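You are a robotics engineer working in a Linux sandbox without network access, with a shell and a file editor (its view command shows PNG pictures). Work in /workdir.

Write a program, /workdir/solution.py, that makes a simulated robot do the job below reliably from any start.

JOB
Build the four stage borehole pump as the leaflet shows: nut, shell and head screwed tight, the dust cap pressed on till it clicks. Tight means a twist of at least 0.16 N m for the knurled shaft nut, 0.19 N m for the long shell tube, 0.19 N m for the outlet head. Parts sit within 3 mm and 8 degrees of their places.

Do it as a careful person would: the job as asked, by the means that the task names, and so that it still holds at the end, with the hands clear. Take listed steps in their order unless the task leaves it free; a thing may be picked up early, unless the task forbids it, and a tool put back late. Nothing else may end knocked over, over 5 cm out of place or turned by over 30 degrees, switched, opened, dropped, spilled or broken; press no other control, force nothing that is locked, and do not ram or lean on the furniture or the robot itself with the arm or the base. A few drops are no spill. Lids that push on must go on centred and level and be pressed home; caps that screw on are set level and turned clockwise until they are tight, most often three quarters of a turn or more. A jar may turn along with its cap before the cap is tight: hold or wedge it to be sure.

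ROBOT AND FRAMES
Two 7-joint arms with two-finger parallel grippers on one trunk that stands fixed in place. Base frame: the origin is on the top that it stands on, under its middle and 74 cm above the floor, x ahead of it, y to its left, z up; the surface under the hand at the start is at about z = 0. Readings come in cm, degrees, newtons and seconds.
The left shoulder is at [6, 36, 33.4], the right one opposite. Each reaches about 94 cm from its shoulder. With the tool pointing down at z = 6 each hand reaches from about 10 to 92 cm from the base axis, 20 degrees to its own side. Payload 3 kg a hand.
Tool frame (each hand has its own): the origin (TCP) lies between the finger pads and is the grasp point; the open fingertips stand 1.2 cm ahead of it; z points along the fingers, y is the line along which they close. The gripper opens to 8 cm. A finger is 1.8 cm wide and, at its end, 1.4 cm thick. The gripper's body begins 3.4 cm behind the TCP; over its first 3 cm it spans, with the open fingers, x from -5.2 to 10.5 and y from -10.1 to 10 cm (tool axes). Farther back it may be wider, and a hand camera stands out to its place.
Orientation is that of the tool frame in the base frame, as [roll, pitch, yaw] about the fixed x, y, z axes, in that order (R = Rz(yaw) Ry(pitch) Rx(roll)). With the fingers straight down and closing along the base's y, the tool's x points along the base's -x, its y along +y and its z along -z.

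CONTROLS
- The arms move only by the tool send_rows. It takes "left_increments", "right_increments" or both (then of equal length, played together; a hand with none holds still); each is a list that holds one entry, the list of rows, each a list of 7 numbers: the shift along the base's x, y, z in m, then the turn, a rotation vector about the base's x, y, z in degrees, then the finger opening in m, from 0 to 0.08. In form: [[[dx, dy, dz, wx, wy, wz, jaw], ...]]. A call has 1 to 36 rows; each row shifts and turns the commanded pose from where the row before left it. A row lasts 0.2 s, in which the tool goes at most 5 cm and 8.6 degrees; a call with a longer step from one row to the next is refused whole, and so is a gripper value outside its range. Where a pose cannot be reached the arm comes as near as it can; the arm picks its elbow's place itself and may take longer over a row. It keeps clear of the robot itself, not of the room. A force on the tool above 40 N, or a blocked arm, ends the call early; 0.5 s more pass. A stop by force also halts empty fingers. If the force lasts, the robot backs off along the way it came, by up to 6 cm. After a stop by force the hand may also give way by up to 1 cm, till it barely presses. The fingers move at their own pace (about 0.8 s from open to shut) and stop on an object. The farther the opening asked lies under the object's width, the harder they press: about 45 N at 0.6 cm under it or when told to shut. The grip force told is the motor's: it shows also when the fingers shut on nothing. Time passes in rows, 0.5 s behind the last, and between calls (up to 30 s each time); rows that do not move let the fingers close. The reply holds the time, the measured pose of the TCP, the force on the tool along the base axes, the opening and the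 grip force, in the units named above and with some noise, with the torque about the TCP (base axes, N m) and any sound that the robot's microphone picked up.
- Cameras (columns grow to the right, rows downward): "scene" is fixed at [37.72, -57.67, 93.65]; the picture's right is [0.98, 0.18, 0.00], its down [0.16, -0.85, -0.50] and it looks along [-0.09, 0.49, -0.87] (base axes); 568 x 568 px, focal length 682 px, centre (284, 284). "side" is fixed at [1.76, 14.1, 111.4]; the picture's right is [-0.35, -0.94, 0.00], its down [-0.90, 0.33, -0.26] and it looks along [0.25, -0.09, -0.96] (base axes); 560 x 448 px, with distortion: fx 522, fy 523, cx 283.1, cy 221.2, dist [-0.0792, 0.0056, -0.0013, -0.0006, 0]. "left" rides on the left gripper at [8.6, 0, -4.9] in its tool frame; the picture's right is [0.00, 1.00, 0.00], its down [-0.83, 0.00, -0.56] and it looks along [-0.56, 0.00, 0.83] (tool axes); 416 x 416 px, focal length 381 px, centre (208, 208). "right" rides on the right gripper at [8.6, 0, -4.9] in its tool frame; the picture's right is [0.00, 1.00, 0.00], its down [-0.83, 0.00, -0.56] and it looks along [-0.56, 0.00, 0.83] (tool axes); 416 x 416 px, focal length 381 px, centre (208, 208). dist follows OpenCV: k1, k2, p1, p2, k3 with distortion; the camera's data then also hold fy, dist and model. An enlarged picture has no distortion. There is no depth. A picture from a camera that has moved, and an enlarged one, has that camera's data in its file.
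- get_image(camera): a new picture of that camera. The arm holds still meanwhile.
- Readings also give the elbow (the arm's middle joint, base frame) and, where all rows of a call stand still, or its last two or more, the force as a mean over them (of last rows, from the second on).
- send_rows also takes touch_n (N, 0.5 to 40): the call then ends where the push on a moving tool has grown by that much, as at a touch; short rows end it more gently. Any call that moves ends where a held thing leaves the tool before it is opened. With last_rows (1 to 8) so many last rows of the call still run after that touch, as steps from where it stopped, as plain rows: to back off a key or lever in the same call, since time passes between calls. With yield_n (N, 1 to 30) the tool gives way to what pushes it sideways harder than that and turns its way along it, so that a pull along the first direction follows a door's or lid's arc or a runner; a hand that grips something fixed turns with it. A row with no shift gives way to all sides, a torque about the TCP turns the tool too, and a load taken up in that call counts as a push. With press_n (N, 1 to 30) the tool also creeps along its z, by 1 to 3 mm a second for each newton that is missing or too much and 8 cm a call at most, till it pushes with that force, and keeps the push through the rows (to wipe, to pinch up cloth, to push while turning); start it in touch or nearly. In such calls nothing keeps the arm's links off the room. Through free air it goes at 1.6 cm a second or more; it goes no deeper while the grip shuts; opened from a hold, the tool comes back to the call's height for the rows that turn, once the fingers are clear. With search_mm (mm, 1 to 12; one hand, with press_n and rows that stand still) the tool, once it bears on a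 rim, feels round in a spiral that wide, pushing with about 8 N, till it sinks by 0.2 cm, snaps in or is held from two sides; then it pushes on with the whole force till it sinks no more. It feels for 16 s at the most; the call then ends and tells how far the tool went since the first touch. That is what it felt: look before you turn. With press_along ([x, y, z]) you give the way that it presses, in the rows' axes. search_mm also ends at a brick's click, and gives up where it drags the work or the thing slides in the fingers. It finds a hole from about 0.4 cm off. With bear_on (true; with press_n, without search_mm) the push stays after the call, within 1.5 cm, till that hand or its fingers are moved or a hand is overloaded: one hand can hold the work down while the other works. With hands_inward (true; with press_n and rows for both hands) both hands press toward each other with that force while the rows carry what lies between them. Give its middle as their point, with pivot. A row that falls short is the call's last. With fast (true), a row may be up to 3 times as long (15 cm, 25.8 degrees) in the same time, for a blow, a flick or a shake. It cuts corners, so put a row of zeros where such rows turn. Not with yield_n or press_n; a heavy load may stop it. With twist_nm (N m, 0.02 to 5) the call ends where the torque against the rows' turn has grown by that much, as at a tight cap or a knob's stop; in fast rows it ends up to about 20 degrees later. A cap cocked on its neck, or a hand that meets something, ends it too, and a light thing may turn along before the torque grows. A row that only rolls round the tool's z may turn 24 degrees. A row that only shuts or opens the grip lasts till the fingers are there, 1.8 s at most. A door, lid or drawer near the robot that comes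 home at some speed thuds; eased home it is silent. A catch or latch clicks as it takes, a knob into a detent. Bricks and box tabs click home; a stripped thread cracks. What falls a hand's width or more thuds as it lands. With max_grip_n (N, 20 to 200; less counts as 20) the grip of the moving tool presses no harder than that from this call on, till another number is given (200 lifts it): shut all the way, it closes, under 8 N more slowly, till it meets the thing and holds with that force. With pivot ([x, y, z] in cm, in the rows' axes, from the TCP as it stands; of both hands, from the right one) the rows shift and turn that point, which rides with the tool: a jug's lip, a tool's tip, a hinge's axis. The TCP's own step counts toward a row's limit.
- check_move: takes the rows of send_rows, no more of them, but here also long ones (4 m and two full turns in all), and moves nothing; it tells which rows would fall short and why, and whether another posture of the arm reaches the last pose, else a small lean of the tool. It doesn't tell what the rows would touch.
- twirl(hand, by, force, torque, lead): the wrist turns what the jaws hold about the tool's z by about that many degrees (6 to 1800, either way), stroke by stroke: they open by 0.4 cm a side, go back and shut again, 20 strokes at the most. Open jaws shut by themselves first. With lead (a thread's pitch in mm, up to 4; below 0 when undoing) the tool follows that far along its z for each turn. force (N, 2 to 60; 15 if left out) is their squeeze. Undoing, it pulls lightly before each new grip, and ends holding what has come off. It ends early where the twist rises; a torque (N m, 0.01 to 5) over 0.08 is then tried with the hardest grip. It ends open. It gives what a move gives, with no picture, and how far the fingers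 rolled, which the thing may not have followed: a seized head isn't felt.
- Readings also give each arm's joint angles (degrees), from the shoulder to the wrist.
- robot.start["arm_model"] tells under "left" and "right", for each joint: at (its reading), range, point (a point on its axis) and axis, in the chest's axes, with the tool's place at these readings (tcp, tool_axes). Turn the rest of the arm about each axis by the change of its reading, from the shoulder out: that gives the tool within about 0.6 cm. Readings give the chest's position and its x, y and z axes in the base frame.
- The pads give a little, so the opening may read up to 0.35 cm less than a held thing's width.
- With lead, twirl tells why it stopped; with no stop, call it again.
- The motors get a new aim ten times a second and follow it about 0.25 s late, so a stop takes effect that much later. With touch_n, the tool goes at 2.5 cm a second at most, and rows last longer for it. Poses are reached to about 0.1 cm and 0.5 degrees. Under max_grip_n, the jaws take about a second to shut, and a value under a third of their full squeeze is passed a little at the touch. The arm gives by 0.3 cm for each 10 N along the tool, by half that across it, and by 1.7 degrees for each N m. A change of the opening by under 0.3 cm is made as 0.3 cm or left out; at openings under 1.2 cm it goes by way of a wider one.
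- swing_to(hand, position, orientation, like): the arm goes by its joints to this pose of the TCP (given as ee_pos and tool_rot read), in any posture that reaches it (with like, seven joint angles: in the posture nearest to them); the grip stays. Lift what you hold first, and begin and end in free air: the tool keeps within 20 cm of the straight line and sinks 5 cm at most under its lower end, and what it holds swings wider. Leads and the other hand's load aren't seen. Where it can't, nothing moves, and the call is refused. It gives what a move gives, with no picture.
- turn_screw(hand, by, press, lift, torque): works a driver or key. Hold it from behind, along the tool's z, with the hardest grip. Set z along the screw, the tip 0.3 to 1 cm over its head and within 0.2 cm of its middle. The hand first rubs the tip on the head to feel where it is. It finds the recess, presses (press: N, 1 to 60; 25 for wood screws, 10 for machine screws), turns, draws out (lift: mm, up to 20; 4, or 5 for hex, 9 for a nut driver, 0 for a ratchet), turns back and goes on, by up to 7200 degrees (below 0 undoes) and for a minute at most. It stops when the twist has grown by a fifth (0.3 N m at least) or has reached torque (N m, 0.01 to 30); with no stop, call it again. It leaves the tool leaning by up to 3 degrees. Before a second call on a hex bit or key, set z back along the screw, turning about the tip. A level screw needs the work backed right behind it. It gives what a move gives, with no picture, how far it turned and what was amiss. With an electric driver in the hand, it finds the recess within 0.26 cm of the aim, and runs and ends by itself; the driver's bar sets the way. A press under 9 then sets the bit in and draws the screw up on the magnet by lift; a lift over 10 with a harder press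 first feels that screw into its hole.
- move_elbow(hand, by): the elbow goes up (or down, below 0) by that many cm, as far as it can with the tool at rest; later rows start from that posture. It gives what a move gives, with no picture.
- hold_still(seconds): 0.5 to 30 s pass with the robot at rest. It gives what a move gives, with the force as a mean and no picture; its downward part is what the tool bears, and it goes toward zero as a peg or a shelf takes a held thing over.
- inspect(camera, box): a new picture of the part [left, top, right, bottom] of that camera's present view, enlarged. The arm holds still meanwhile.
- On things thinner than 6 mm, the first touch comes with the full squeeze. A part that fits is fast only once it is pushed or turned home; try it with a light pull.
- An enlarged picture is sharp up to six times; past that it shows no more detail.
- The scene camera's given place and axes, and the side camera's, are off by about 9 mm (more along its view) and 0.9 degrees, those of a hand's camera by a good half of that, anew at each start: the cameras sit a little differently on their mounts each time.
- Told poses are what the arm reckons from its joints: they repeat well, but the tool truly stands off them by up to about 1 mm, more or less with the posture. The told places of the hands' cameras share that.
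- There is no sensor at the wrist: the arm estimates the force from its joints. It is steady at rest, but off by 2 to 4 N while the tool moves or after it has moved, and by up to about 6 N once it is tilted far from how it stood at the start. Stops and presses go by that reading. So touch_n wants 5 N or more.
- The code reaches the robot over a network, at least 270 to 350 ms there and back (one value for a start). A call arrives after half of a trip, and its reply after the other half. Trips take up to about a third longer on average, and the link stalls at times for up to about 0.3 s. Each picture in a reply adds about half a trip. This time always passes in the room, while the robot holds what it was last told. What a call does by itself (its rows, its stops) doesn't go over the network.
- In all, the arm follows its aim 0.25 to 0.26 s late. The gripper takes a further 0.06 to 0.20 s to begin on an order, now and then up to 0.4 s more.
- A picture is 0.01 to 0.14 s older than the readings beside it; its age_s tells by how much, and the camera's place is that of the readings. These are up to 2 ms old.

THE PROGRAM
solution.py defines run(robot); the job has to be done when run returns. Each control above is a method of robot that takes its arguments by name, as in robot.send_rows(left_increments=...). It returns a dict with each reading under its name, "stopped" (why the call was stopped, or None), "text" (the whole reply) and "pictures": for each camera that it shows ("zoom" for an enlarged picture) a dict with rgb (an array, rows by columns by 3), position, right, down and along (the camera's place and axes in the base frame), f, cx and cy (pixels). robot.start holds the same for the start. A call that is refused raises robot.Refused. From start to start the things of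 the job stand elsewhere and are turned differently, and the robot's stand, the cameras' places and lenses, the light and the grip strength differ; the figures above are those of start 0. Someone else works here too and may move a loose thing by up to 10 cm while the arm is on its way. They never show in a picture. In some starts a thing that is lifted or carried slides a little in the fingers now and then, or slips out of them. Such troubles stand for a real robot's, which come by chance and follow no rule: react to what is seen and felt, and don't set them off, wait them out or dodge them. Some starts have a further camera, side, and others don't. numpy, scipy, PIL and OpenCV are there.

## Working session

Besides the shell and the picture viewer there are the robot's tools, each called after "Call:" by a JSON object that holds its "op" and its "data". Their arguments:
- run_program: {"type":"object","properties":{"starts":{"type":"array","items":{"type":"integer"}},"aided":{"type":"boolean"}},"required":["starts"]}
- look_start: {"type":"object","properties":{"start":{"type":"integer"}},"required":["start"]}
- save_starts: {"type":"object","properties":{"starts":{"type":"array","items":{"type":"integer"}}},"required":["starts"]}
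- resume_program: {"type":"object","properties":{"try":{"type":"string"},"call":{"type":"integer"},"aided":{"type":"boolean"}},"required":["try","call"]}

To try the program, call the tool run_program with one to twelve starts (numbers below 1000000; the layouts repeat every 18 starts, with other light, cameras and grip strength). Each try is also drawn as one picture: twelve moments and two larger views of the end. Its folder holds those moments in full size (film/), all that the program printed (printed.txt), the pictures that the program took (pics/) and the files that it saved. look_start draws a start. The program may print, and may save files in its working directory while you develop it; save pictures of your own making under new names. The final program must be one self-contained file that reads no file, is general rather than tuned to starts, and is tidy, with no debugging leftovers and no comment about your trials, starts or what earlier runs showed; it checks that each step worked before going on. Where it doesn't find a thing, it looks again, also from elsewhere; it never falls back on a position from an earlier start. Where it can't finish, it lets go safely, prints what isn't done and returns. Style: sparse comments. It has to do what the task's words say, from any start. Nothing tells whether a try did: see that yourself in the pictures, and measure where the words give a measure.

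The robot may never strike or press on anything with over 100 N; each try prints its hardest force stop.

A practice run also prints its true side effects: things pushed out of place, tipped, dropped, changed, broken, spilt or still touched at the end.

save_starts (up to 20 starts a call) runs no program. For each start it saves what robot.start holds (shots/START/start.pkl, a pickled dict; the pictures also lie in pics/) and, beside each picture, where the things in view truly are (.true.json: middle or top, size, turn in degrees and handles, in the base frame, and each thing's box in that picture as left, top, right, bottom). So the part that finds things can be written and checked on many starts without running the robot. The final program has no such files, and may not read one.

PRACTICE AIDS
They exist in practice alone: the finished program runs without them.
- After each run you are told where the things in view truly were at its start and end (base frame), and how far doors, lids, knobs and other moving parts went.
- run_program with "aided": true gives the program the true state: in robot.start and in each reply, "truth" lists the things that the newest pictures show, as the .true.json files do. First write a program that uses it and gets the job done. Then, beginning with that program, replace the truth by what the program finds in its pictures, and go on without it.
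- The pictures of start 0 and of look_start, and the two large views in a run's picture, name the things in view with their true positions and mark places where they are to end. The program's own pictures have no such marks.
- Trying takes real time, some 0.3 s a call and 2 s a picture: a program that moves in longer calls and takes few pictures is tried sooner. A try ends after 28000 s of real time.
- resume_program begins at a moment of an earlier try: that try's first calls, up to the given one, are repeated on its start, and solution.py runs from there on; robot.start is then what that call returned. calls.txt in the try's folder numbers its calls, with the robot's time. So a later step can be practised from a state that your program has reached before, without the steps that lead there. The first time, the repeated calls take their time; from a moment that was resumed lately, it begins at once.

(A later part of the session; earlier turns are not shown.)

```bash
cd /workdir; cat src/d_fit.py src/e_parts.py src/f_bot.py
```

```text
# ---------------------------------------------------------------- fitting shapes to pictures

CAMERA_AT = np.array([8.6, 0.0, -4.9])
CAMERA_AXES = turn([0, -34.2, 0]) @ np.array([[0, -1, 0], [1, 0, 0], [0, 0, 1.0]])
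CAMERA_F, CAMERA_MIDDLE = 380.6, 208.0


class Shape:
    """A turned part: closed outlines of (radius, height) and straight edges; at the radius core it is hexagonal."""
    CELL = 0.02

    def __init__(self, *outlines, lines=(), core=0.0):
        self.outlines = [np.array(outline, float) for outline in outlines]
        self.lines = np.array(lines, float).reshape(-1, 2, 3)
        corners = np.vstack(self.outlines)
        self.radius, self.height = corners.max(0)
        self.rims = np.unique(corners[(corners[:, 0] > 0) & (corners[:, 0] != core)].round(3), axis=0)
        pairs = np.vstack([np.hstack([o, np.roll(o, -1, 0)]) for o in self.outlines])
        pairs = pairs[(pairs[:, 0] > 0) & (pairs[:, 0] != core)]
        self.walls = pairs[(pairs[:, 0] == pairs[:, 2]) & (pairs[:, 3] > pairs[:, 1] + 0.25)]
        mask = np.zeros((int(self.height / self.CELL) + 5, 2 * int(self.radius / self.CELL) + 5), np.uint8)
        self.axis = mask.shape[1] // 2
        for outline, side in itertools.product(self.outlines, (1, -1)):
            cv2.fillPoly(mask, [np.round(outline * [side, 1] / self.CELL + [self.axis, 1]).astype(np.int32)], 1)
        self.solid = cv2.erode(mask, np.ones((3, 3), np.uint8)) > 0

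    def blocks(self, points, eye):
        """Tells which points the part hides from eye, all in the part's frame."""
        reach = np.r_[np.arange(0.05, 1, 0.05), np.arange(1, 6, 0.1), np.arange(6, 36, 0.2)]
        ray = points[:, None] + reach[:, None] * unit(eye - points)[:, None]
        column = np.round(np.hypot(ray[..., 0], ray[..., 1]) / self.CELL).astype(int) + self.axis
        row = np.round(ray[..., 2] / self.CELL).astype(int) + 1
        rows, columns = self.solid.shape
        return self.solid[np.clip(row, 0, rows - 1), np.minimum(column, columns - 1)].any(1)

    def edges(self, eye, spacing=0.2):
        """Points and directions of the edges that show from eye, all in the part's frame."""
        points, ways = [], []
        for r, z in self.rims:
            a = np.linspace(0, 2 * np.pi, max(16, int(2 * np.pi * r / spacing)), endpoint=False)
            points.append(np.stack([r * np.cos(a), r * np.sin(a), z + 0 * a], -1))
            ways.append(np.stack([-np.sin(a), np.cos(a), 0 * a], -1))
        lines = list(self.lines)
        away, bearing = np.hypot(eye[0], eye[1]), np.degrees(np.arctan2(eye[1], eye[0]))
        for r, low, _, high in self.walls[self.walls[:, 0] < 0.8 * away]:
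            for side in (1, -1):
                foot = r * heading(bearing + side * np.degrees(np.arccos(r / away)))
                lines.append((foot + low * UP, foot + high * UP))
        for a, b in lines:
            count = int(np.linalg.norm(b - a) / spacing) + 1
            points.append(a + (np.arange(count)[:, None] + 0.5) / count * (b - a))
            ways.append(np.tile(unit(b - a), (count, 1)))
        points, ways = np.vstack(points), np.vstack(ways)
        shown = ~self.blocks(points, eye)
        return points[shown], ways[shown]


class Picture:
    """A hand camera's picture; mount is the camera's turn and shift against its told place."""

    def __init__(self, data, mount, width):
        self.rgb, self.width = data['rgb'], width
        self.tone = cv2.GaussianBlur(self.rgb.astype(np.float32), (0, 0), 0.9) + 25
        self.f, self.centre = data['f'], np.array([data['cx'], data['cy']]) - 0.5
        axes = np.column_stack([data['right'], data['down'], data['along']])
        self.told = np.array(data['position'], float), Rotation.from_matrix(axes).as_matrix()
        self.p, self.R = self.mounted(mount)
        R = self.told[1] @ CAMERA_AXES.T
        self.tool = self.told[0] - R @ CAMERA_AT, R

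    def mounted(self, mount):
        p, R = self.told
        return p + R @ mount[3:], R @ turn(mount[:3])

    def pixels(self, seen):
        return self.centre + self.f * seen[..., :2] / np.maximum(seen[..., 2:], 1e-3)

    def project(self, points):
        return self.pixels((points - self.p) @ self.R)

    def ground(self, pixel, z):
        flat = (np.asarray(pixel, float) - self.centre) / self.f
        ray = np.concatenate([flat, np.ones_like(flat[..., :1])], -1) @ self.R.T
        return self.p + ray * (z - self.p[2]) / ray[..., 2:]

    def inside(self, pixels, border=3):
        return ((pixels > border) & (pixels < np.array(self.rgb.shape[1::-1]) - 1 - border)).all(-1)

    def behind_fingers(self, seen):
        p, R = self.tool
        ray = seen @ self.R.T @ R
        share = np.minimum(np.arange(5, 13, 0.25)[:, None] / np.linalg.norm(ray, axis=1), 1)
        x, y, z = np.moveaxis((self.p - p) @ R + share[..., None] * ray, -1, 0)
        out = np.abs(y) - self.width / 2
        return ((np.abs(x) < 1.05) & (out > -0.1) & (out < 2.1 - 0.35 * z) & (z < 1.35)).any(0)

    def relative(self, p, R, mount=None):
        """A thing's pose in the camera's frame."""
        at, axes = (self.p, self.R) if mount is None else self.mounted(mount)
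        return (p - at) @ axes, axes.T @ R

    def sample(self, pixels, image=None):
        flat = pixels.reshape(len(pixels), -1, 2).astype(np.float32)
        values = cv2.remap(self.tone if image is None else image, flat, None, cv2.INTER_LINEAR, borderMode=cv2.BORDER_REPLICATE)
        return values.reshape(*pixels.shape[:-1], -1)

    def contrast(self, pixels, normals, offsets):
        """How clearly, from 0 to 1, an edge crosses each normal at each offset, and how steep it is."""
        along = normals[:, ::-1] * [1, -1]
        line = pixels[:, None] + offsets[:, None] * normals[:, None]

        def band(shift):
            return sum(self.sample(line + shift * normals[:, None] + t * along[:, None]) for t in (-2, 0, 2)) / 3

        one, other = band(1), band(-1)
        aside = np.linalg.norm(np.log(self.sample(line + 2 * along[:, None]) / self.sample(line - 2 * along[:, None])), axis=-1)
        across = np.maximum(np.linalg.norm(np.log(one / other), axis=-1) - aside / 2, 0)
        return across ** 2 / (across ** 2 + 0.12 ** 2), np.linalg.norm(one - other, axis=-1)


class Sight:
    """The edges of a shape in one picture; place(x) is its pose in the camera's frame, covers are (shape, p, R) around it."""

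    def __init__(self, picture, shape, place, covers=()):
        self.picture, self.shape, self.place, self.covers = picture, shape, place, covers

    def lay_out(self, x):
        p, R = self.place(x)
        self.scale = self.picture.f / np.linalg.norm(p + R[:, 2] * self.shape.height / 2)
        points, ways = self.shape.edges(-p @ R, max(0.12, 7 / self.scale))
        seen = p + points @ R.T
        pixels = self.picture.pixels(seen)
        keep = self.picture.inside(pixels) & (seen[:, 2] > 1)
        keep &= ~self.picture.behind_fingers(seen)
        for shape, p, R in self.covers:
            p, R = self.picture.relative(p, R)
            keep[keep] = ~shape.blocks((seen[keep] - p) @ R, -p @ R)
        self.points, self.ways = points[keep], ways[keep]

    def pixels(self, x, lead=0.0):
        p, R = self.place(x)
        return self.picture.pixels(p + (self.points + lead * self.ways) @ R.T)

    def match(self, x, reach):
        """Looks across each edge, about reach cm to either side, for where the picture has it."""
        self.at = self.pixels(x)
        self.normals = unit(self.pixels(x, 0.01) - self.at)[:, ::-1] * [1, -1]
        self.spread = max(reach * self.scale, 1.0)
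        self.offset = self.weight = self.support = np.zeros(0)
        if len(self.at):
            offsets = np.arange(-int(2.5 * self.spread) - 1, int(2.5 * self.spread) + 2, 1.0)
            clear, raw = self.picture.contrast(self.at, self.normals, offsets)
            left, middle, right = raw[:, :-2], raw[:, 1:-1], raw[:, 2:]
            peak = offsets[1:-1] + np.clip((right - left) / (2 * np.maximum(2 * middle - left - right, 1e-6)), -0.5, 0.5)
            odds = clear[:, 1:-1] * (middle >= left) * (middle > right) * np.exp(-0.5 * (peak / self.spread) ** 2)
            self.support = odds.max(1)
            self.offset = (odds ** 2 * peak).sum(1) / ((odds ** 2).sum(1) + 1e-9)
            self.weight = np.sqrt(self.support / (self.support + 0.3))

    def misses(self, x):
        return self.weight * (dot(self.pixels(x) - self.at, self.normals) - self.offset) / (1.5 * self.spread)


def fit(sights, x, leeway, reaches=(0.2, 0.12, 0.07, 0.04, 0.025, 0.02), prior=None):
    """Moves x till the edges match; returns it with the share of the edges that the pictures bear out."""
    x, leeway = np.array(x, float), np.array(leeway, float)
    prior = x.copy() if prior is None else prior

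    def misses(v):
        return np.concatenate([sight.misses(v) for sight in sights] + [(v - prior) / leeway])

    for reach in reaches:
        for sight in sights:
            sight.lay_out(x)
        for _ in range(3):
            for sight in sights:
                sight.match(x, reach)
            now = misses(x)
            J = np.column_stack([(misses(x + step) - now) / step.sum() for step in np.diag(leeway * 1e-3)])
            x -= np.linalg.lstsq(J, now, rcond=None)[0]
    support = np.concatenate([sight.support for sight in sights])
    return x, support.mean() if len(support) > 20 else 0.0


# ---------------------------------------------------------------- the parts

def polygon(radius, z, sides=6, phase=0.0):
    corners = [radius * heading(phase + 360 * i / sides) + z * UP for i in range(sides + 1)]
    return list(zip(corners, corners[1:]))


def ring(inner, outer, low, high):
    return [(inner, low), (outer, low), (outer, high), (inner, high)]


def dish(bore, floor, top):
    return [(bore, 0), (2.0, 0), (2.03, 0.2), (2.46, 0.2), (2.46, top), (2.2, top), (2.1, top - 0.07), (2.1, floor), (bore, floor)]


SEAT, STAGE, HEX_TOP, SHAFT_TOP, TUBE_LENGTH = 6.8, 2.2, 15.87, 18.2, 13.4
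BASE_OUTLINE = [(0, 0.7), (2.82, 0.7), (2.82, 2.97), (2.46, 2.97), (2.46, 6.92), (2.38, 7.0), (2.18, 7.0), (2.1, 6.92), (2.1, SEAT), (0, SEAT)]
SHAFT_OUTLINE = [(0, SEAT), (0.45, SEAT), (0.45, 15.95), (0.4, 16.03), (0.4, 18.04), (0.3, SHAFT_TOP), (0, SHAFT_TOP)]
PLATE = polygon(5.5 * 2 ** 0.5, 0.7, 4, 45)
SHAPES = {
    'sleeve': Shape(ring(2.52, 2.7, 0, 2.79)),
    'bowl': Shape(dish(1.0, 0.5, 1.6)),
    'impeller': Shape([(0.5, 0), (1.85, 0), (1.85, 0.6), (0.8, 0.6), (0.8, 1.7), (0.74, 1.8), (0.5, 1.8)],
                      lines=polygon(0.565, 1.8), core=0.5),
    'diffuser': Shape(dish(0.87, 0.75, 1.0)),
    'bearing': Shape([(0.56, 0), (2.0, 0), (2.03, 0.2), (2.35, 0.2), (2.35, 0.51), (1.1, 0.51), (1.1, 1.4), (0.56, 1.4)]),
    'nut': Shape(ring(0.44, 1.23, 0, 1.2)),
    'tube': Shape(ring(2.53, 2.74, 0, TUBE_LENGTH)),
    'head': Shape([(0.88, 0), (2.48, 0), (2.48, 0.8), (2.74, 0.8), (2.74, 1.36), (2.1, 1.36), (2.1, 4.2), (1.46, 4.2), (1.35, 4.1),
                   (1.35, 1.4), (0.88, 1.4)]),
    'valve': Shape([(0, 0), (0.8, 0), (0.8, 0.6), (1.21, 0.6), (1.21, 0.92), (0.6, 0.92), (0.6, 4.19), (0, 4.19)]),
    'cap': Shape([(0, 0), (1.3, 0), (1.3, 0.5), (1.85, 0.5), (1.85, 2.07), (0, 2.07)]),
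}
# The width between the pads, and how high over the part's foot the fingers end.
GRIPS = {'sleeve': (5.4, 1.4), 'bowl': (4.92, 0.35), 'impeller': (1.6, 0.75), 'diffuser': (4.92, 0.2), 'bearing': (2.2, 0.68),
         'nut': (2.46, 0.2), 'tube': (5.48, TUBE_LENGTH - 2.6), 'head': (4.5, 2.0), 'valve': (1.2, 3.1), 'cap': (3.7, 0.8)}


def hexagon(phase):
    top = polygon(0.52, HEX_TOP, phase=phase)
    return top + [(a, a * [1, 1, 0] + SEAT * UP) for a, _ in top]


def pump_shape(parts=(), phase=None):
    """The base with the parts (kind, height) that are on it."""
    outlines = [outline + [0, z] for kind, z in parts for outline in SHAPES[kind].outlines]
    return Shape(BASE_OUTLINE, SHAFT_OUTLINE, *outlines, lines=PLATE + ([] if phase is None else hexagon(phase)), core=0.45)


class Thing:
    """A part; p is the middle of its foot, the z of R its axis. While it is held, both are in the tool frame."""

    def __init__(self, kind, p, R=np.eye(3)):
        self.kind, self.shape, self.p, self.R = kind, SHAPES[kind], np.array(p, float), R
        self.failed = []
        self.either_way = kind in ('tube', 'sleeve', 'nut')

    def middle(self):
        return self.p + self.R[:, 2] * self.shape.height / 2

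    def upright(self):
        return self.R[2, 2] > 0.9

    def bearing(self):
        return np.degrees(np.arctan2(self.R[1, 2], self.R[0, 2]))

    def swap_ends(self):
        self.p, self.R = self.p + self.shape.height * self.R[:, 2], self.R * [1, -1, -1]

    def balls(self):
        r, h = self.shape.radius, self.shape.height
        size = min(r, h / 2, 1.4)
        levels = np.linspace(size, h - size, int((h - 2 * size) / size + 1.9))
        return np.array([[*(self.p + self.R @ ((r - size) * heading(a) + z * UP)), size + 0.2]
                         for a in range(0, 360, 60) for z in levels])

    def overlaps(self, other):
        return any(np.hypot(x - u, y - v) < 0.6 * (r + s) for x, y, r, _ in self.posts() for u, v, s, _ in other.posts())

    def posts(self):
        r, h = self.shape.radius, self.shape.height
        if abs(self.R[2, 2]) > 0.7:
            return [(*self.middle()[:2], r, self.middle()[2] + h / 2)]
        ends = np.linspace(min(r / 2, h / 2), max(h - r / 2, h / 2), int(h / r) + 1)
        return [(*(self.p + t * self.R[:, 2])[:2], 1.1 * r, 2 * r) for t in ends]


# ---------------------------------------------------------------- motion

SWING_APART = 9.5


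def strain(arm, q):
    """How awkward postures are."""
    tight = np.maximum(20 - np.minimum(q - arm.low, arm.high - q), 0)
    stretch = np.maximum(STRAIGHT_ELBOW + 30 - q[..., 3], 0)
    return ((tight ** 2).sum(-1) + stretch ** 2) / 200 + (np.abs(q[..., 2]) + np.abs(q[..., 4])) / 60 + (q[..., 4] / 60) ** 2


class Body:
    """The robot, its last readings and what it knows of the room."""

    def __init__(self, robot):
        self.robot = robot
        self.last = robot.start
        self.arms = {hand: Arm(robot.start, hand) for hand in HANDS}
        self.room = Room(self.arms)
        self.aim = {hand: self.pose(hand) for hand in HANDS}
        self.jaw = {hand: self.width(hand) for hand in HANDS}
        self.load = dict.fromkeys(HANDS)
        self.stations, self.sounds = {}, []
        for hand in HANDS:
            self.room.admit(self.balls(hand, self.joints(hand)))
        self.parked = {'left': np.array([0, -32, 0, 115, 0, 90, -20.0]), 'right': np.array([-40, -30, 0, 136, 0, 74, 0.0])}

    def pose(self, hand):
        return (np.array(self.last[hand + '_ee_pos']),
                Rotation.from_euler('xyz', self.last[hand + '_tool_rot'], degrees=True).as_matrix())

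    def joints(self, hand):
        return np.array(self.last[hand + '_joint angles'])

    def width(self, hand):
        return self.last[hand + '_grip_width']

    def twist(self, hand):
        return self.last[hand + '_wrist_torque'][2]

    def balls(self, hand, q):
        p, R, links = self.arms[hand].shape(q)
        return np.vstack([links, placed(hand_balls(self.width(hand), self.load[hand]), p, R)])

    def call(self, name, **arguments):
        try:
            self.last = getattr(self.robot, name)(**arguments)
        except self.robot.Refused as refusal:
            raise Trouble(f'{name} was refused: {refusal}') from None
        self.sounds += [line for line in self.last['text'].splitlines() if line.startswith('heard')]
        return self.last

    def rows(self, hand, rows, **options):
        """Plays rows of shift (cm) and turn; returns why they were stopped, or None."""
        for first in range(0, len(rows), 36):
            part = np.array(rows[first:first + 36], float)
            sent = [[*(row[:3] / 100).tolist(), *row[3:].tolist(), min(self.jaw[hand], 8) / 100] for row in part]
            reply = self.call('send_rows', **{hand + '_increments': [sent]}, **options)
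            p, R = self.aim[hand]
            for row in part:
                p, R = p + row[:3], turn(row[3:]) @ R
            short = 'press_n' not in options and np.linalg.norm(p - self.pose(hand)[0]) > 1
            self.aim[hand] = self.pose(hand) if reply['stopped'] or short or 'press_n' in options else (p, R)
            if reply['stopped'] or short:
                return reply['stopped'] or f'the {hand} hand fell short'
        return None

    def steps(self, hand, p, R=None, step=3.0):
        p0, R0 = self.aim[hand]
        shift, swing = p - p0, np.zeros(3) if R is None else rotvec(R @ R0.T)
        count = int(max(np.linalg.norm(shift) / step, np.linalg.norm(swing) / 8)) + 1
        return [np.r_[shift, swing] / count] * count

    def line(self, hand, p, R=None, step=3.0, **options):
        return self.rows(hand, self.steps(hand, p, R, step), **options)

    def trim(self, hand, p, R):
        """Works off what the arm lacks of a pose."""
        for _ in range(3):
            at, turned = self.pose(hand)
            if np.linalg.norm(p - at) < 0.045 and np.linalg.norm(rotvec(R @ turned.T)) < 0.35:
                return
            self.line(hand, self.aim[hand][0] + 0.8 * (p - at), turn(0.8 * rotvec(R @ turned.T)) @ self.aim[hand][1])

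    def grip(self, hand, opening, **options):
        self.jaw[hand] = opening
        self.rows(hand, [np.zeros(6)], **options)
        return self.width(hand)

    def gaps(self, hand, q, skip=None, opening=None, alone=False):
        """Clearance of postures, overall and to the other arm; alone takes that one as parked."""
        other = HANDS[hand == 'left']
        balls = self.balls(other, self.parked[other] if alone else self.joints(other))
        tool = hand_balls(self.width(hand) if opening is None else opening, self.load[hand])
        return self.room.gap(hand, np.atleast_2d(q), tool, balls, skip)

    def postures(self, hand, p, R, need=0.5, **options):
        """Clear postures for a pose, the best first, with their costs."""
        arm = self.arms[hand]
        q = arm.postures(p, R, 2.0)
        q = q[np.argsort(strain(arm, q))[:24]]
        if not len(q):
            return q, np.zeros(0)
        gap, apart = self.gaps(hand, q, **options)
        cost = strain(arm, q) + 0.3 * np.maximum(3 - gap, 0) + 2 * np.maximum(1 - gap, 0) + 0.1 * np.maximum(SWING_APART - apart, 0)
        order = [i for i in np.argsort(cost) if gap[i] > need]
        return q[order], cost[order]

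    def clear(self, hand, q, margin, apart=0.0):
        """Whether a run of postures keeps a margin, of which less is asked near ends that are tight themselves."""
        gap, between = self.gaps(hand, q)
        travel = np.abs(q - q[0]).max(1)
        ends = np.minimum(gap[0] + travel / 30, gap[-1] + (travel[-1] - travel) / 30) - 0.3
        return bool((gap >= np.minimum(margin, ends)).all() and between.min() > apart)

    def clear_swing(self, hand, a, b, margin, shunned):
        if any(np.abs(end - q).max() < 4 for q in shunned for end in (a, b)):
            return False
        t = np.linspace(0, 1, int(np.abs(b - a).max() / 2.5) + 3)[:, None]
        q = a + t * (b - a)
        p, R, _ = self.arms[hand].shape(q)
        if (np.linalg.norm(p - p[0] - t * (p[-1] - p[0]), axis=1).max() > 16 or p[:, 2].min() < min(p[[0, -1], 2]) - 3
                or R[:, 2, 2].max() > R[[0, -1], 2, 2].max() + 0.25):
            return False
        return self.clear(hand, q, margin, SWING_APART)

    def waypoints(self, hand):
        if hand not in self.stations:
            arm, found = self.arms[hand], []
            for reach, bearing, z, yaw in itertools.product((36, 52), range(-110, 111, 22), (24, 40), (-70, 0, 70)):
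                q = arm.postures(arm.shoulder * [1, 1, 0] + reach * heading(bearing) + z * UP, downward(bearing + yaw))
                if len(q):
                    elbow = arm.frames(q)[0][:, 3, 1]
                    found.append(q[np.argmin(strain(arm, q) + 0.3 * np.maximum(elbow - self.room.wall_y + 12, 0))])
            self.stations[hand] = np.array(found)
        return self.stations[hand]

    def escapes(self, hand, q, margin, tries):
        """A tree of clear straight ways from q, as postures and the index of each one's parent."""
        arm, chance = self.arms[hand], np.random.default_rng(tries)
        p, R, _ = arm.shape(q)
        out, home = unit((p - arm.shoulder) * [1, 1, 0]), unit(([36, arm.shoulder[1] / 4, 0] - p) * [1, 1, 0])
        shifts = [8 * UP, 16 * UP, 26 * UP, 10 * out + 5 * UP, 14 * out + 18 * UP, -10 * R[:, 2] + 2 * UP, -12 * out + 8 * UP]
        shifts += [length * home + rise * UP for length, rise in ((7, 3), (14, 2), (14, 8), (22, 5), (22, 16), (30, 12))]
        nodes, parents, scores = [q], [None], [0.0]
        for i in range(len(shifts) + tries):
            if i < len(shifts):
                parent, shift, swing = 0, shifts[i], np.zeros(3)
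            else:
                parent = int(np.argmax(scores + chance.normal(0, 4, len(scores))))
                shift, swing = chance.normal(0, 7, 3) + 3 * UP, chance.normal(0, 1, 3) * [8, 8, 20]
            p, R, _ = arm.shape(nodes[parent])
            way = arm.follow(nodes[parent], p + shift, turn(swing) @ R)
            if way is not None and self.clear(hand, way, margin):
                gap, apart = self.gaps(hand, way[-1])
                if gap[0] > margin:
                    nodes.append(way[-1])
                    parents.append(parent)
                    scores.append(min(gap[0], 6) + min(apart[0], 14) - strain(arm, way[-1]))
        return nodes, parents

    def route(self, hand, goal, margin, tries, shunned):
        """Legs (straight or not, posture) to the goal, by a lazy search over waypoints; None if there is no way."""
        arm, start = self.arms[hand], self.joints(hand)
        way = arm.follow(start, *arm.shape(goal)[:2]) if np.abs(goal - start).max() < 45 else None
        if way is not None and np.abs(way[-1] - goal).max() < 12 and self.clear(hand, way, margin):
            return [(True, goal)]
        if self.clear_swing(hand, start, goal, margin, shunned):
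            return [(False, goal)]
        (exits, after), (entries, before) = (self.escapes(hand, q, margin, tries) for q in (start, goal))
        stations, end = self.waypoints(hand), len(exits)
        nodes = np.vstack([*exits, *entries, stations[self.gaps(hand, stations)[0] > margin]])
        straight = {(a, b) for b, a in enumerate(after) if b} | {(end + a, end + b) for a, b in enumerate(before) if a}
        cost = np.linalg.norm((nodes[:, None] - nodes) * [1, 1, 0.8, 1, 0.5, 0.5, 0.3], axis=-1) + 20
        usable = np.flatnonzero(self.gaps(hand, nodes)[1] > SWING_APART)
        queue, reached = [(0.0, 0.0, [0])], set()
        for _ in range(600):
            while queue and queue[0][2][-1] in reached:
                heapq.heappop(queue)
            if not queue:
                break
            _, spent, path = heapq.heappop(queue)
            node = path[-1]
            if node and tuple(path[-2:]) not in straight and not self.clear_swing(hand, *nodes[path[-2:]], margin, shunned):
                continue
            if node == end:
                return [(leg in straight, nodes[leg[1]]) for leg in zip(path, path[1:])]
            reached.add(node)
            for other in {b for a, b in straight if a == node} | set(usable if node in usable else ()):
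                total = spent + cost[node, other]
                heapq.heappush(queue, (total + 1.5 * cost[other, end] * (other != end), total, path + [int(other)]))
        return None

    def travel(self, hand, goal):
        shunned = []
        for _ in range(8):
            routes = (self.route(hand, goal, *effort, shunned) for effort in ((2.0, 0), (2.0, 40), (0.7, 0), (0.7, 120)))
            route = next(filter(None, routes), None)
            for straight, q in route or ():
                p, R, _ = self.arms[hand].shape(q)
                if straight:
                    stopped = self.line(hand, p, R)
                else:
                    angles = Rotation.from_matrix(R).as_euler('xyz', degrees=True)
                    try:
                        reply = self.call('swing_to', hand=hand, position=p.tolist(), orientation=angles.tolist(), like=q.tolist())
                    except Trouble:
                        shunned += [q] + [self.joints(hand)] * (len(shunned) > 0)
                        break
                    stopped = reply['stopped']
                    self.aim[hand] = self.pose(hand) if stopped else (p, R)
                if stopped:
                    raise Trouble(stopped)
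            else:
                if route:
                    return
                break
        raise Trouble(f'no clear way for the {hand} arm')

    def go(self, hand, p, R, need=0.5):
        q, _ = self.postures(hand, np.asarray(p, float), R, need)
        if not len(q):
            raise Trouble(f'the {hand} hand cannot get to {np.round(p)}')
        self.travel(hand, q[0])

    def park(self, hand):
        if np.abs(self.joints(hand) - self.parked[hand]).max() > 12:
            self.travel(hand, self.parked[hand])
```

```bash
cd /workdir; cat src/g_find.py src/h_eyes.py
```

```text
# ---------------------------------------------------------------- finding things

# Bounds of red and of blue against green, and the radius and height at which a part shows its colour.
GREY, BRASS = ((-0.055, 0.08), (-0.14, 0.055)), ((0.0, 0.3), (-0.3, -0.06))
FACES = {'sleeve': (BRASS, 1.0, 1.4), 'bowl': (GREY, 1.6, 0.5), 'impeller': (GREY, 1.35, 0.6), 'nut': (GREY, 0.85, 1.2),
         'tube': (GREY, 2.63, TUBE_LENGTH), 'bearing': (BRASS, 1.7, 0.5), 'head': (BRASS, 1.8, 4.2),
         'diffuser': (((-1, -0.045), (0.05, 1)), 1.6, 0.75), 'valve': (((-1, -0.07), (-1, -0.03)), 0.3, 4.19),
         'cap': (((0.12, 2), (-0.07, 0.1)), 1.0, 2.07)}
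NEEDED = dict.fromkeys(SHAPES, 1) | {'bowl': 4, 'impeller': 4, 'diffuser': 4}


def sight(picture, shape, pose, *covers):
    """pose(x) is the shape's pose in the base frame."""
    return Sight(picture, shape, lambda x: picture.relative(*pose(x)), covers)


def lying(kind, middle, bearing):
    R, shape = turn([0, 0, bearing]) @ turn([0, 90, 0]), SHAPES[kind]
    return Thing(kind, np.r_[middle[:2], shape.radius] - R[:, 2] * shape.height / 2, R)


def locate(thing, picture, spins=(0,)):
    """Fits a thing on the bench to a picture; returns it so placed, with how well the picture bears it out."""
    def pose(x):
        R = turn([0, 0, x[3]]) @ thing.R
        return x[:3] - R[:, 2] * thing.shape.height / 2, R

    edges, reaches = sight(picture, thing.shape, pose), (0.4, 0.25, 0.15, 0.08, 0.04, 0.03)
    middles = [thing.middle() + slide * thing.R[:, 2] for slide in ((0,) if thing.upright() else (-1, 0, 1))]
    x, support = max((fit([edges], [*middle, spin], [1, 1, 0.03, 20], reaches) for middle in middles for spin in spins),
                     key=lambda result: result[1])
    return Thing(thing.kind, *pose(x)), support


def coloured(thing, picture):
    """Whether a picture has the colour of an upright part where that stands, and the bench round it."""
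    def colour(radius, z):
        return np.median(picture.sample(picture.project(thing.p + [radius * heading(a) + z * UP for a in range(0, 360, 15)])), 0)

    def like_bench(rgb):
        return np.log(rgb[2] / rgb[0] * bench[0] / bench[2]) < 0.22

    bounds, radius, z = FACES[thing.kind]
    face, bench = colour(radius, z), np.median(picture.tone[::4, ::4], (0, 1))
    if thing.kind == 'sleeve':
        return like_bench(face)
    if thing.kind in ('nut', 'impeller') and not like_bench(colour(thing.shape.radius + 0.35, z)):
        return False
    if thing.kind == 'impeller' and face[1] < 1.1 * bench[1] or thing.kind == 'bowl' and face[1] > 1.35 * bench[1]:
        return False
    return all(low < value < high for value, (low, high) in zip((face[::2] - face[1]) / (face[1] + bench[1]), bounds))


class Plan:
    """A picture redrawn as a map of the bench, in which outlines are voted for."""
    SCALE, HALF = 6, 36

    def __init__(self, picture):
        self.picture = picture
        steps = np.arange(-self.HALF, self.HALF, 1 / self.SCALE)
        self.places = picture.ground(picture.centre, 0) + np.stack(np.meshgrid(steps, steps, [0], indexing='ij'), -1)[:, :, 0]
        pixels = picture.project(self.places)
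        fingers = picture.behind_fingers((self.places[::4, ::4].reshape(-1, 3) - picture.p) @ picture.R).reshape(len(steps) // 4, -1)
        tone = np.log(picture.sample(pixels))
        shown = picture.inside(pixels) & ~ndimage.binary_dilation(fingers, iterations=2).repeat(4, 0).repeat(4, 1)
        dx, dy = np.gradient(tone, axis=(0, 1))
        # Edge directions as doubled angles, so that both senses of a contrast add up.
        self.edges = np.dstack([dot(dx, dx) - dot(dy, dy), 2 * dot(dx, dy)]) * (shown / (dot(dx, dx) + dot(dy, dy) + 0.08 ** 2))[..., None]
        coolness = tone[..., 2] - tone[..., 0]
        self.grey = np.clip((coolness - np.median(coolness[shown]) - 0.08) / 0.15, 0, 1) * shown

    def votes(self, image, z, kernel):
        """Correlates a kernel with the map as it is for things at a height."""
        eye = self.picture.p
        grow, below = eye[2] / (eye[2] - z), (eye - self.places[0, 0])[:2] * self.SCALE
        warp = np.array([[grow, 0, below[1] * (1 - grow)], [0, grow, below[0] * (1 - grow)]])
        layers = np.atleast_3d(cv2.warpAffine(image, warp, image.shape[:2], flags=cv2.INTER_LINEAR | cv2.WARP_INVERSE_MAP))
        return sum(cv2.filter2D(layers[..., i].astype(np.float32), -1, part.astype(np.float32), borderType=cv2.BORDER_CONSTANT)
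                   for i, part in enumerate(np.moveaxis(np.atleast_3d(kernel), -1, 0)))

    def outline(self, z, distance):
        """Votes for the outline that a signed distance, given on a grid, describes."""
        dx, dy = np.gradient(distance * self.SCALE)
        weight = np.exp(-0.5 * (distance / 0.13) ** 2)
        return self.votes(self.edges, z, np.dstack([dx * dx - dy * dy, 2 * dx * dy]) * (weight / weight.sum())[..., None])

    def grid(self, half):
        steps = np.arange(-int(half * self.SCALE), int(half * self.SCALE) + 1) / self.SCALE
        return np.meshgrid(steps, steps, indexing='ij')

    def peaks(self, score, least):
        found = np.argwhere((score == ndimage.maximum_filter(score, 2 * self.SCALE)) & (score > least))
        found = [tuple(i) for i in found if self.picture.inside(self.picture.project(self.places[tuple(i)]), 12)]
        return sorted(found, key=lambda i: -score[i])

    def standing(self, kind):
        """Places where a part seems to stand."""
        shape = SHAPES[kind]
        spots = np.column_stack([shape.rims[:, 0], 0 * shape.rims[:, 0], shape.rims[:, 1]])
        rims = shape.rims[~shape.blocks(spots, 30 * UP)]
        score = np.mean([self.outline(z, np.hypot(*self.grid(r + 0.6)) - r) for r, z in rims], 0)
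        return [(self.places[i], score[i]) for i in self.peaks(score, 0.25)]

    def slabs(self, length, width, z, bearings):
        """Places and bearings at which a grey oblong seems to lie."""
        x, y = self.grid(np.hypot(length, width) / 2 + 2)
        scores = []
        for c, s, _ in map(heading, bearings):
            distance = np.maximum(np.abs(c * x + s * y) - length / 2, np.abs(c * y - s * x) - width / 2)
            inner, outer = (distance < -0.3) & (distance > -2.2), (distance > 0.3) & (distance < 1.8)
            scores.append(self.votes(self.grey, z, inner / inner.sum() - outer / outer.sum()) + self.outline(z, distance))
        score, best = np.max(scores, 0), np.argmax(scores, 0)
        return [(self.places[i], bearings[best[i]], score[i]) for i in self.peaks(score, 0.35)]


def find_base(pictures):
    """The place and turn of the pump's square plate, or None."""
    found = []
    for picture in pictures:
        for place, bearing, score in Plan(picture).slabs(11, 11, 0.7, range(-45, 45, 6))[:2]:
            edges = sight(picture, pump_shape(), lambda x: (x[:3], turn([0, 0, x[3]])))
            x, support = fit([edges], [*place, bearing], [1, 1, 0.01, 5], (0.5, 0.35, 0.25, 0.15, 0.08, 0.04))
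            red, green, _ = np.median(picture.sample(picture.project(place + [4.5 * heading(a) for a in range(0, 360, 20)])), 0)
            if score > 0.85 and support > 0.3 and red < 0.97 * green:
                found.append((score + support, x))
    return max(found, key=lambda f: f[0])[1] if found else None


def find_things(picture, room, kinds):
    """What a picture shows of these kinds, as (mark, thing)."""
    plan, guesses = Plan(picture), []
    for kind in kinds:
        standing = [(Thing(kind, place), score - 0.15 * (kind == 'tube')) for place, score in plan.standing(kind)]
        guesses += [guess for guess in standing if coloured(guess[0], picture)]
        if kind == 'tube':
            slabs = plan.slabs(TUBE_LENGTH, 5.48, 2.74, range(0, 180, 6))
            guesses += [(lying(kind, place, bearing), score - 0.6) for place, bearing, score in slabs]
    fits = [(score, *locate(guess, picture)) for guess, score in guesses if score > 0.3 and room.shows(picture, guess)]
    return [(score + support, thing) for score, thing, support in fits if score + support > 0.8]


def sort_out(found, needed):
    """The things that explain the sightings best, one to a place and no more of a kind than are needed."""
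    places = []
    for mark, thing in sorted(found, key=lambda f: -f[0]):
        place = next((place for place in places if next(iter(place.values()))[1].overlaps(thing)), None)
        if place is None:
            places.append(place := {})
        place.setdefault(thing.kind, (mark, thing))
    slots = [kind for kind, count in needed.items() for _ in range(count)]
    marks = np.array([[place[kind][0] - 0.5 if kind in place else 0 for kind in slots] for place in places]).reshape(-1, len(slots))
    return [places[i][slots[j]][1] for i, j in zip(*linear_sum_assignment(-marks)) if marks[i, j] > 0]


# ---------------------------------------------------------------- looking

SURVEY = [('right', 42, -14), ('right', 44, -42), ('right', 16, -44), ('right', 10, -14), ('right', 12, 14),
          ('left', 42, 14), ('left', 44, 42), ('left', 22, 42)]
SECOND_LOOK = [('left', 32, 46), ('left', 54, 32), ('left', 28, 24), ('left', 8, 22), ('left', 46, 2), ('right', 26, 0),
               ('right', 6, -22), ('right', 28, -28), ('right', 54, -30), ('right', 30, -50)]


def view_pose(target, bearing, elevation, distance):
    """The tool pose whose camera looks at the target."""
    R = downward(bearing, elevation - 55.8)
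    return target - R @ (CAMERA_AT + distance * CAMERA_AXES[:, 2]), R


class Eyes(Body):
    def __init__(self, robot):
        super().__init__(robot)
        self.mount = {hand: np.zeros(6) for hand in HANDS}
        self.base = {}
        self.base_yaw, self.phase = 0.0, None
        self.hand, self.held = 'right', None
        self.fitted, self.empty = [], []

    def use(self, hand):
        self.park(HANDS[hand == 'left'])
        self.hand = hand

    def snap(self, hand, around=None, half=None):
        """A picture from a hand's camera, enlarged round a point if one is given."""
        self.call('hold_still', seconds=0.5)
        p, R = self.pose(hand)
        if around is None:
            reply = self.robot.get_image(camera=hand)
        else:
            seen = (around - p - R @ CAMERA_AT) @ R @ CAMERA_AXES
            size = np.clip(CAMERA_F * half / seen[2], 36, CAMERA_MIDDLE)
            u, v = np.clip(CAMERA_MIDDLE + CAMERA_F * seen[:2] / seen[2], size, 2 * CAMERA_MIDDLE - size)
            reply = self.robot.inspect(camera=hand, box=[int(c) for c in (u - size, v - size, u + size, v + size)])
        picture = Picture(next(iter(reply['pictures'].values())), self.mount[hand], self.width(hand))
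        picture.hand, picture.drift = hand, p - picture.tool[0]
        other = HANDS[hand == 'left']
        picture.arms = np.vstack([self.arms[hand].shape(self.joints(hand))[2][:21], self.balls(other, self.joints(other))])
        return picture

    def vantage(self, hand, target, distance, elevations, bearings=range(0, 360, 30)):
        """Goes to the handiest pose from which the camera has a free view of the target."""
        arm, other = self.arms[hand], HANDS[hand == 'left']
        blockers = np.vstack([self.arms[other].shape(self.parked[other])[2], self.room.mast])
        best = None
        for (rank, elevation), bearing in itertools.product(enumerate(elevations), bearings):
            p, R = view_pose(target, bearing, elevation, distance)
            if best and 0.5 * rank > best[0] or self.room.hand_gap(placed(hand_balls(8), p, R)) < 1.5:
                continue
            q, cost = self.postures(hand, p, R, 1.0, alone=True)
            if len(q):
                ray = np.linspace(np.r_[p + R @ CAMERA_AT, 0], np.r_[target, 0], 12)[2:]
                free = min(ball_gaps(ray, np.vstack([blockers, arm.shape(q[0])[2][:21]])).min(), 6)
                cost = cost[0] + 0.5 * rank + 0.3 * (6 - free) + np.abs(q[0] - self.joints(hand)).max() / 100
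                if best is None or cost < best[0]:
                    best = cost, q[0]
        if best is None:
            raise Trouble(f'the {hand} camera has no view of {np.round(target)}')
        self.use(hand)
        self.travel(hand, best[1])

    def calibrate(self, hand, base):
        """Finds how the camera sits on its hand, and where that hand has the pump's axis."""
        ahead = np.degrees(np.arctan2(*(base - self.arms[hand].shoulder)[1::-1]))
        outward = -np.sign(ahead)
        pictures = []
        self.use(hand)
        for yaw, lean, height, back in ((90, 0, 3.5, 0), (0, 25, 16, 0), (-90, 0, 3.5, 0), (-20, -22, 3, 10)):
            R = downward(ahead + outward * yaw, lean)
            self.go(hand, base + (SHAFT_TOP + height) * UP - back * heading(yaw_of(R)), R)
            pictures.append(self.snap(hand, base + 9 * UP, 13))

        def sights(shape):
            return [Sight(picture, shape, lambda x, picture=picture: picture.relative(x[:3], turn([0, 0, x[3]]), x[4:]))
                    for picture in pictures]

        guess, leeway = np.r_[base[:2], 0, self.base_yaw, np.zeros(6)], np.array([1, 1, 0.01, 2, 1, 1, 1, 0.5, 0.5, 0.5])
        x, support = fit(sights(pump_shape()), guess, leeway, (0.7, 0.5, 0.35, 0.25, 0.15, 0.1, 0.06))
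        if self.phase is None:
            phases = np.arange(0, 60, 3)
            marks = [fit(sights(Shape(SHAFT_OUTLINE, lines=hexagon(phase), core=0.45)), x, leeway / 100, [0.02])[1] for phase in phases]
            self.phase = phases[np.argmax(ndimage.gaussian_filter1d(marks, 1, mode='wrap'))]
            print('phase', self.phase, np.round(marks, 2))  # dev
        x, support = fit(sights(pump_shape((), self.phase)), x, leeway, (0.06, 0.04, 0.03), guess)
        print('calibrated', hand, x.round(3), support)  # dev
        if support < 0.3:
            raise Trouble(f'the {hand} camera does not make out the pump base')
        self.base[hand], self.base_yaw, self.mount[hand] = x[:3], x[3], x[4:]

    def views(self, views):
        """Pictures of the bench from high up, of those places that the arms get to."""
        for hand, x, y in views:
            try:
                self.vantage(hand, np.array([x, y, 0.0]), 46, (85, 72, 60, 50))
            except Trouble:
                continue
            yield self.snap(hand)

    def missing(self):
        counts = Counter(NEEDED)
        counts.subtract([kind for kind, _ in self.fitted] + [thing.kind for thing in [*self.room.things, self.held] if thing])
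        return +counts

    def admit(self, pictures):
        """Adds what the pictures show of the parts that are not accounted for."""
        found = [(mark, thing) for picture in pictures for mark, thing in find_things(picture, self.room, self.missing())
                 if not any(thing.overlaps(other) for other in self.room.things)
                 and sum(thing.kind == other.kind and thing.overlaps(other) for other in self.empty) < 3]
        for thing in sort_out(found, self.missing()):
            thing.failed = [grasp for other in self.empty if thing.overlaps(other) for grasp in other.failed]
            self.room.things.append(thing)
            print('found', thing.kind, thing.middle().round(1), thing.upright())  # dev

    def search(self, kind, near=None):
        """Looks for a part that is missing, first round a place."""
        views = SURVEY + SECOND_LOOK
        if near is not None:
            views = sorted(views, key=lambda view: np.hypot(view[1] - near[0], view[2] - near[1]))
            views = [(self.hand, *near[:2]), (HANDS[self.hand == 'left'], *near[:2])] + views
        for picture in self.views(views):
            lacking = self.missing()[kind]
            self.admit([picture])
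            if self.missing()[kind] < lacking:
                return
        raise Trouble(f'a {kind} is nowhere to be seen')

    def look_round(self):
        pictures = list(self.views(SURVEY))
        base = find_base(pictures)
        if base is None:
            base = find_base(list(self.views(SECOND_LOOK)))
        if base is None:
            raise Trouble('the pump base is nowhere to be seen')
        self.base_yaw = base[3]
        self.room.settle(base[:3], base[3])
        for hand in HANDS:
            self.calibrate(hand, base[:3])
        self.room.settle(self.base[self.hand], self.base_yaw)
        for picture in pictures:
            picture.p, picture.R = picture.mounted(self.mount[picture.hand])
        self.admit(pictures)
        while self.missing():
            self.search(next(iter(self.missing())))
```

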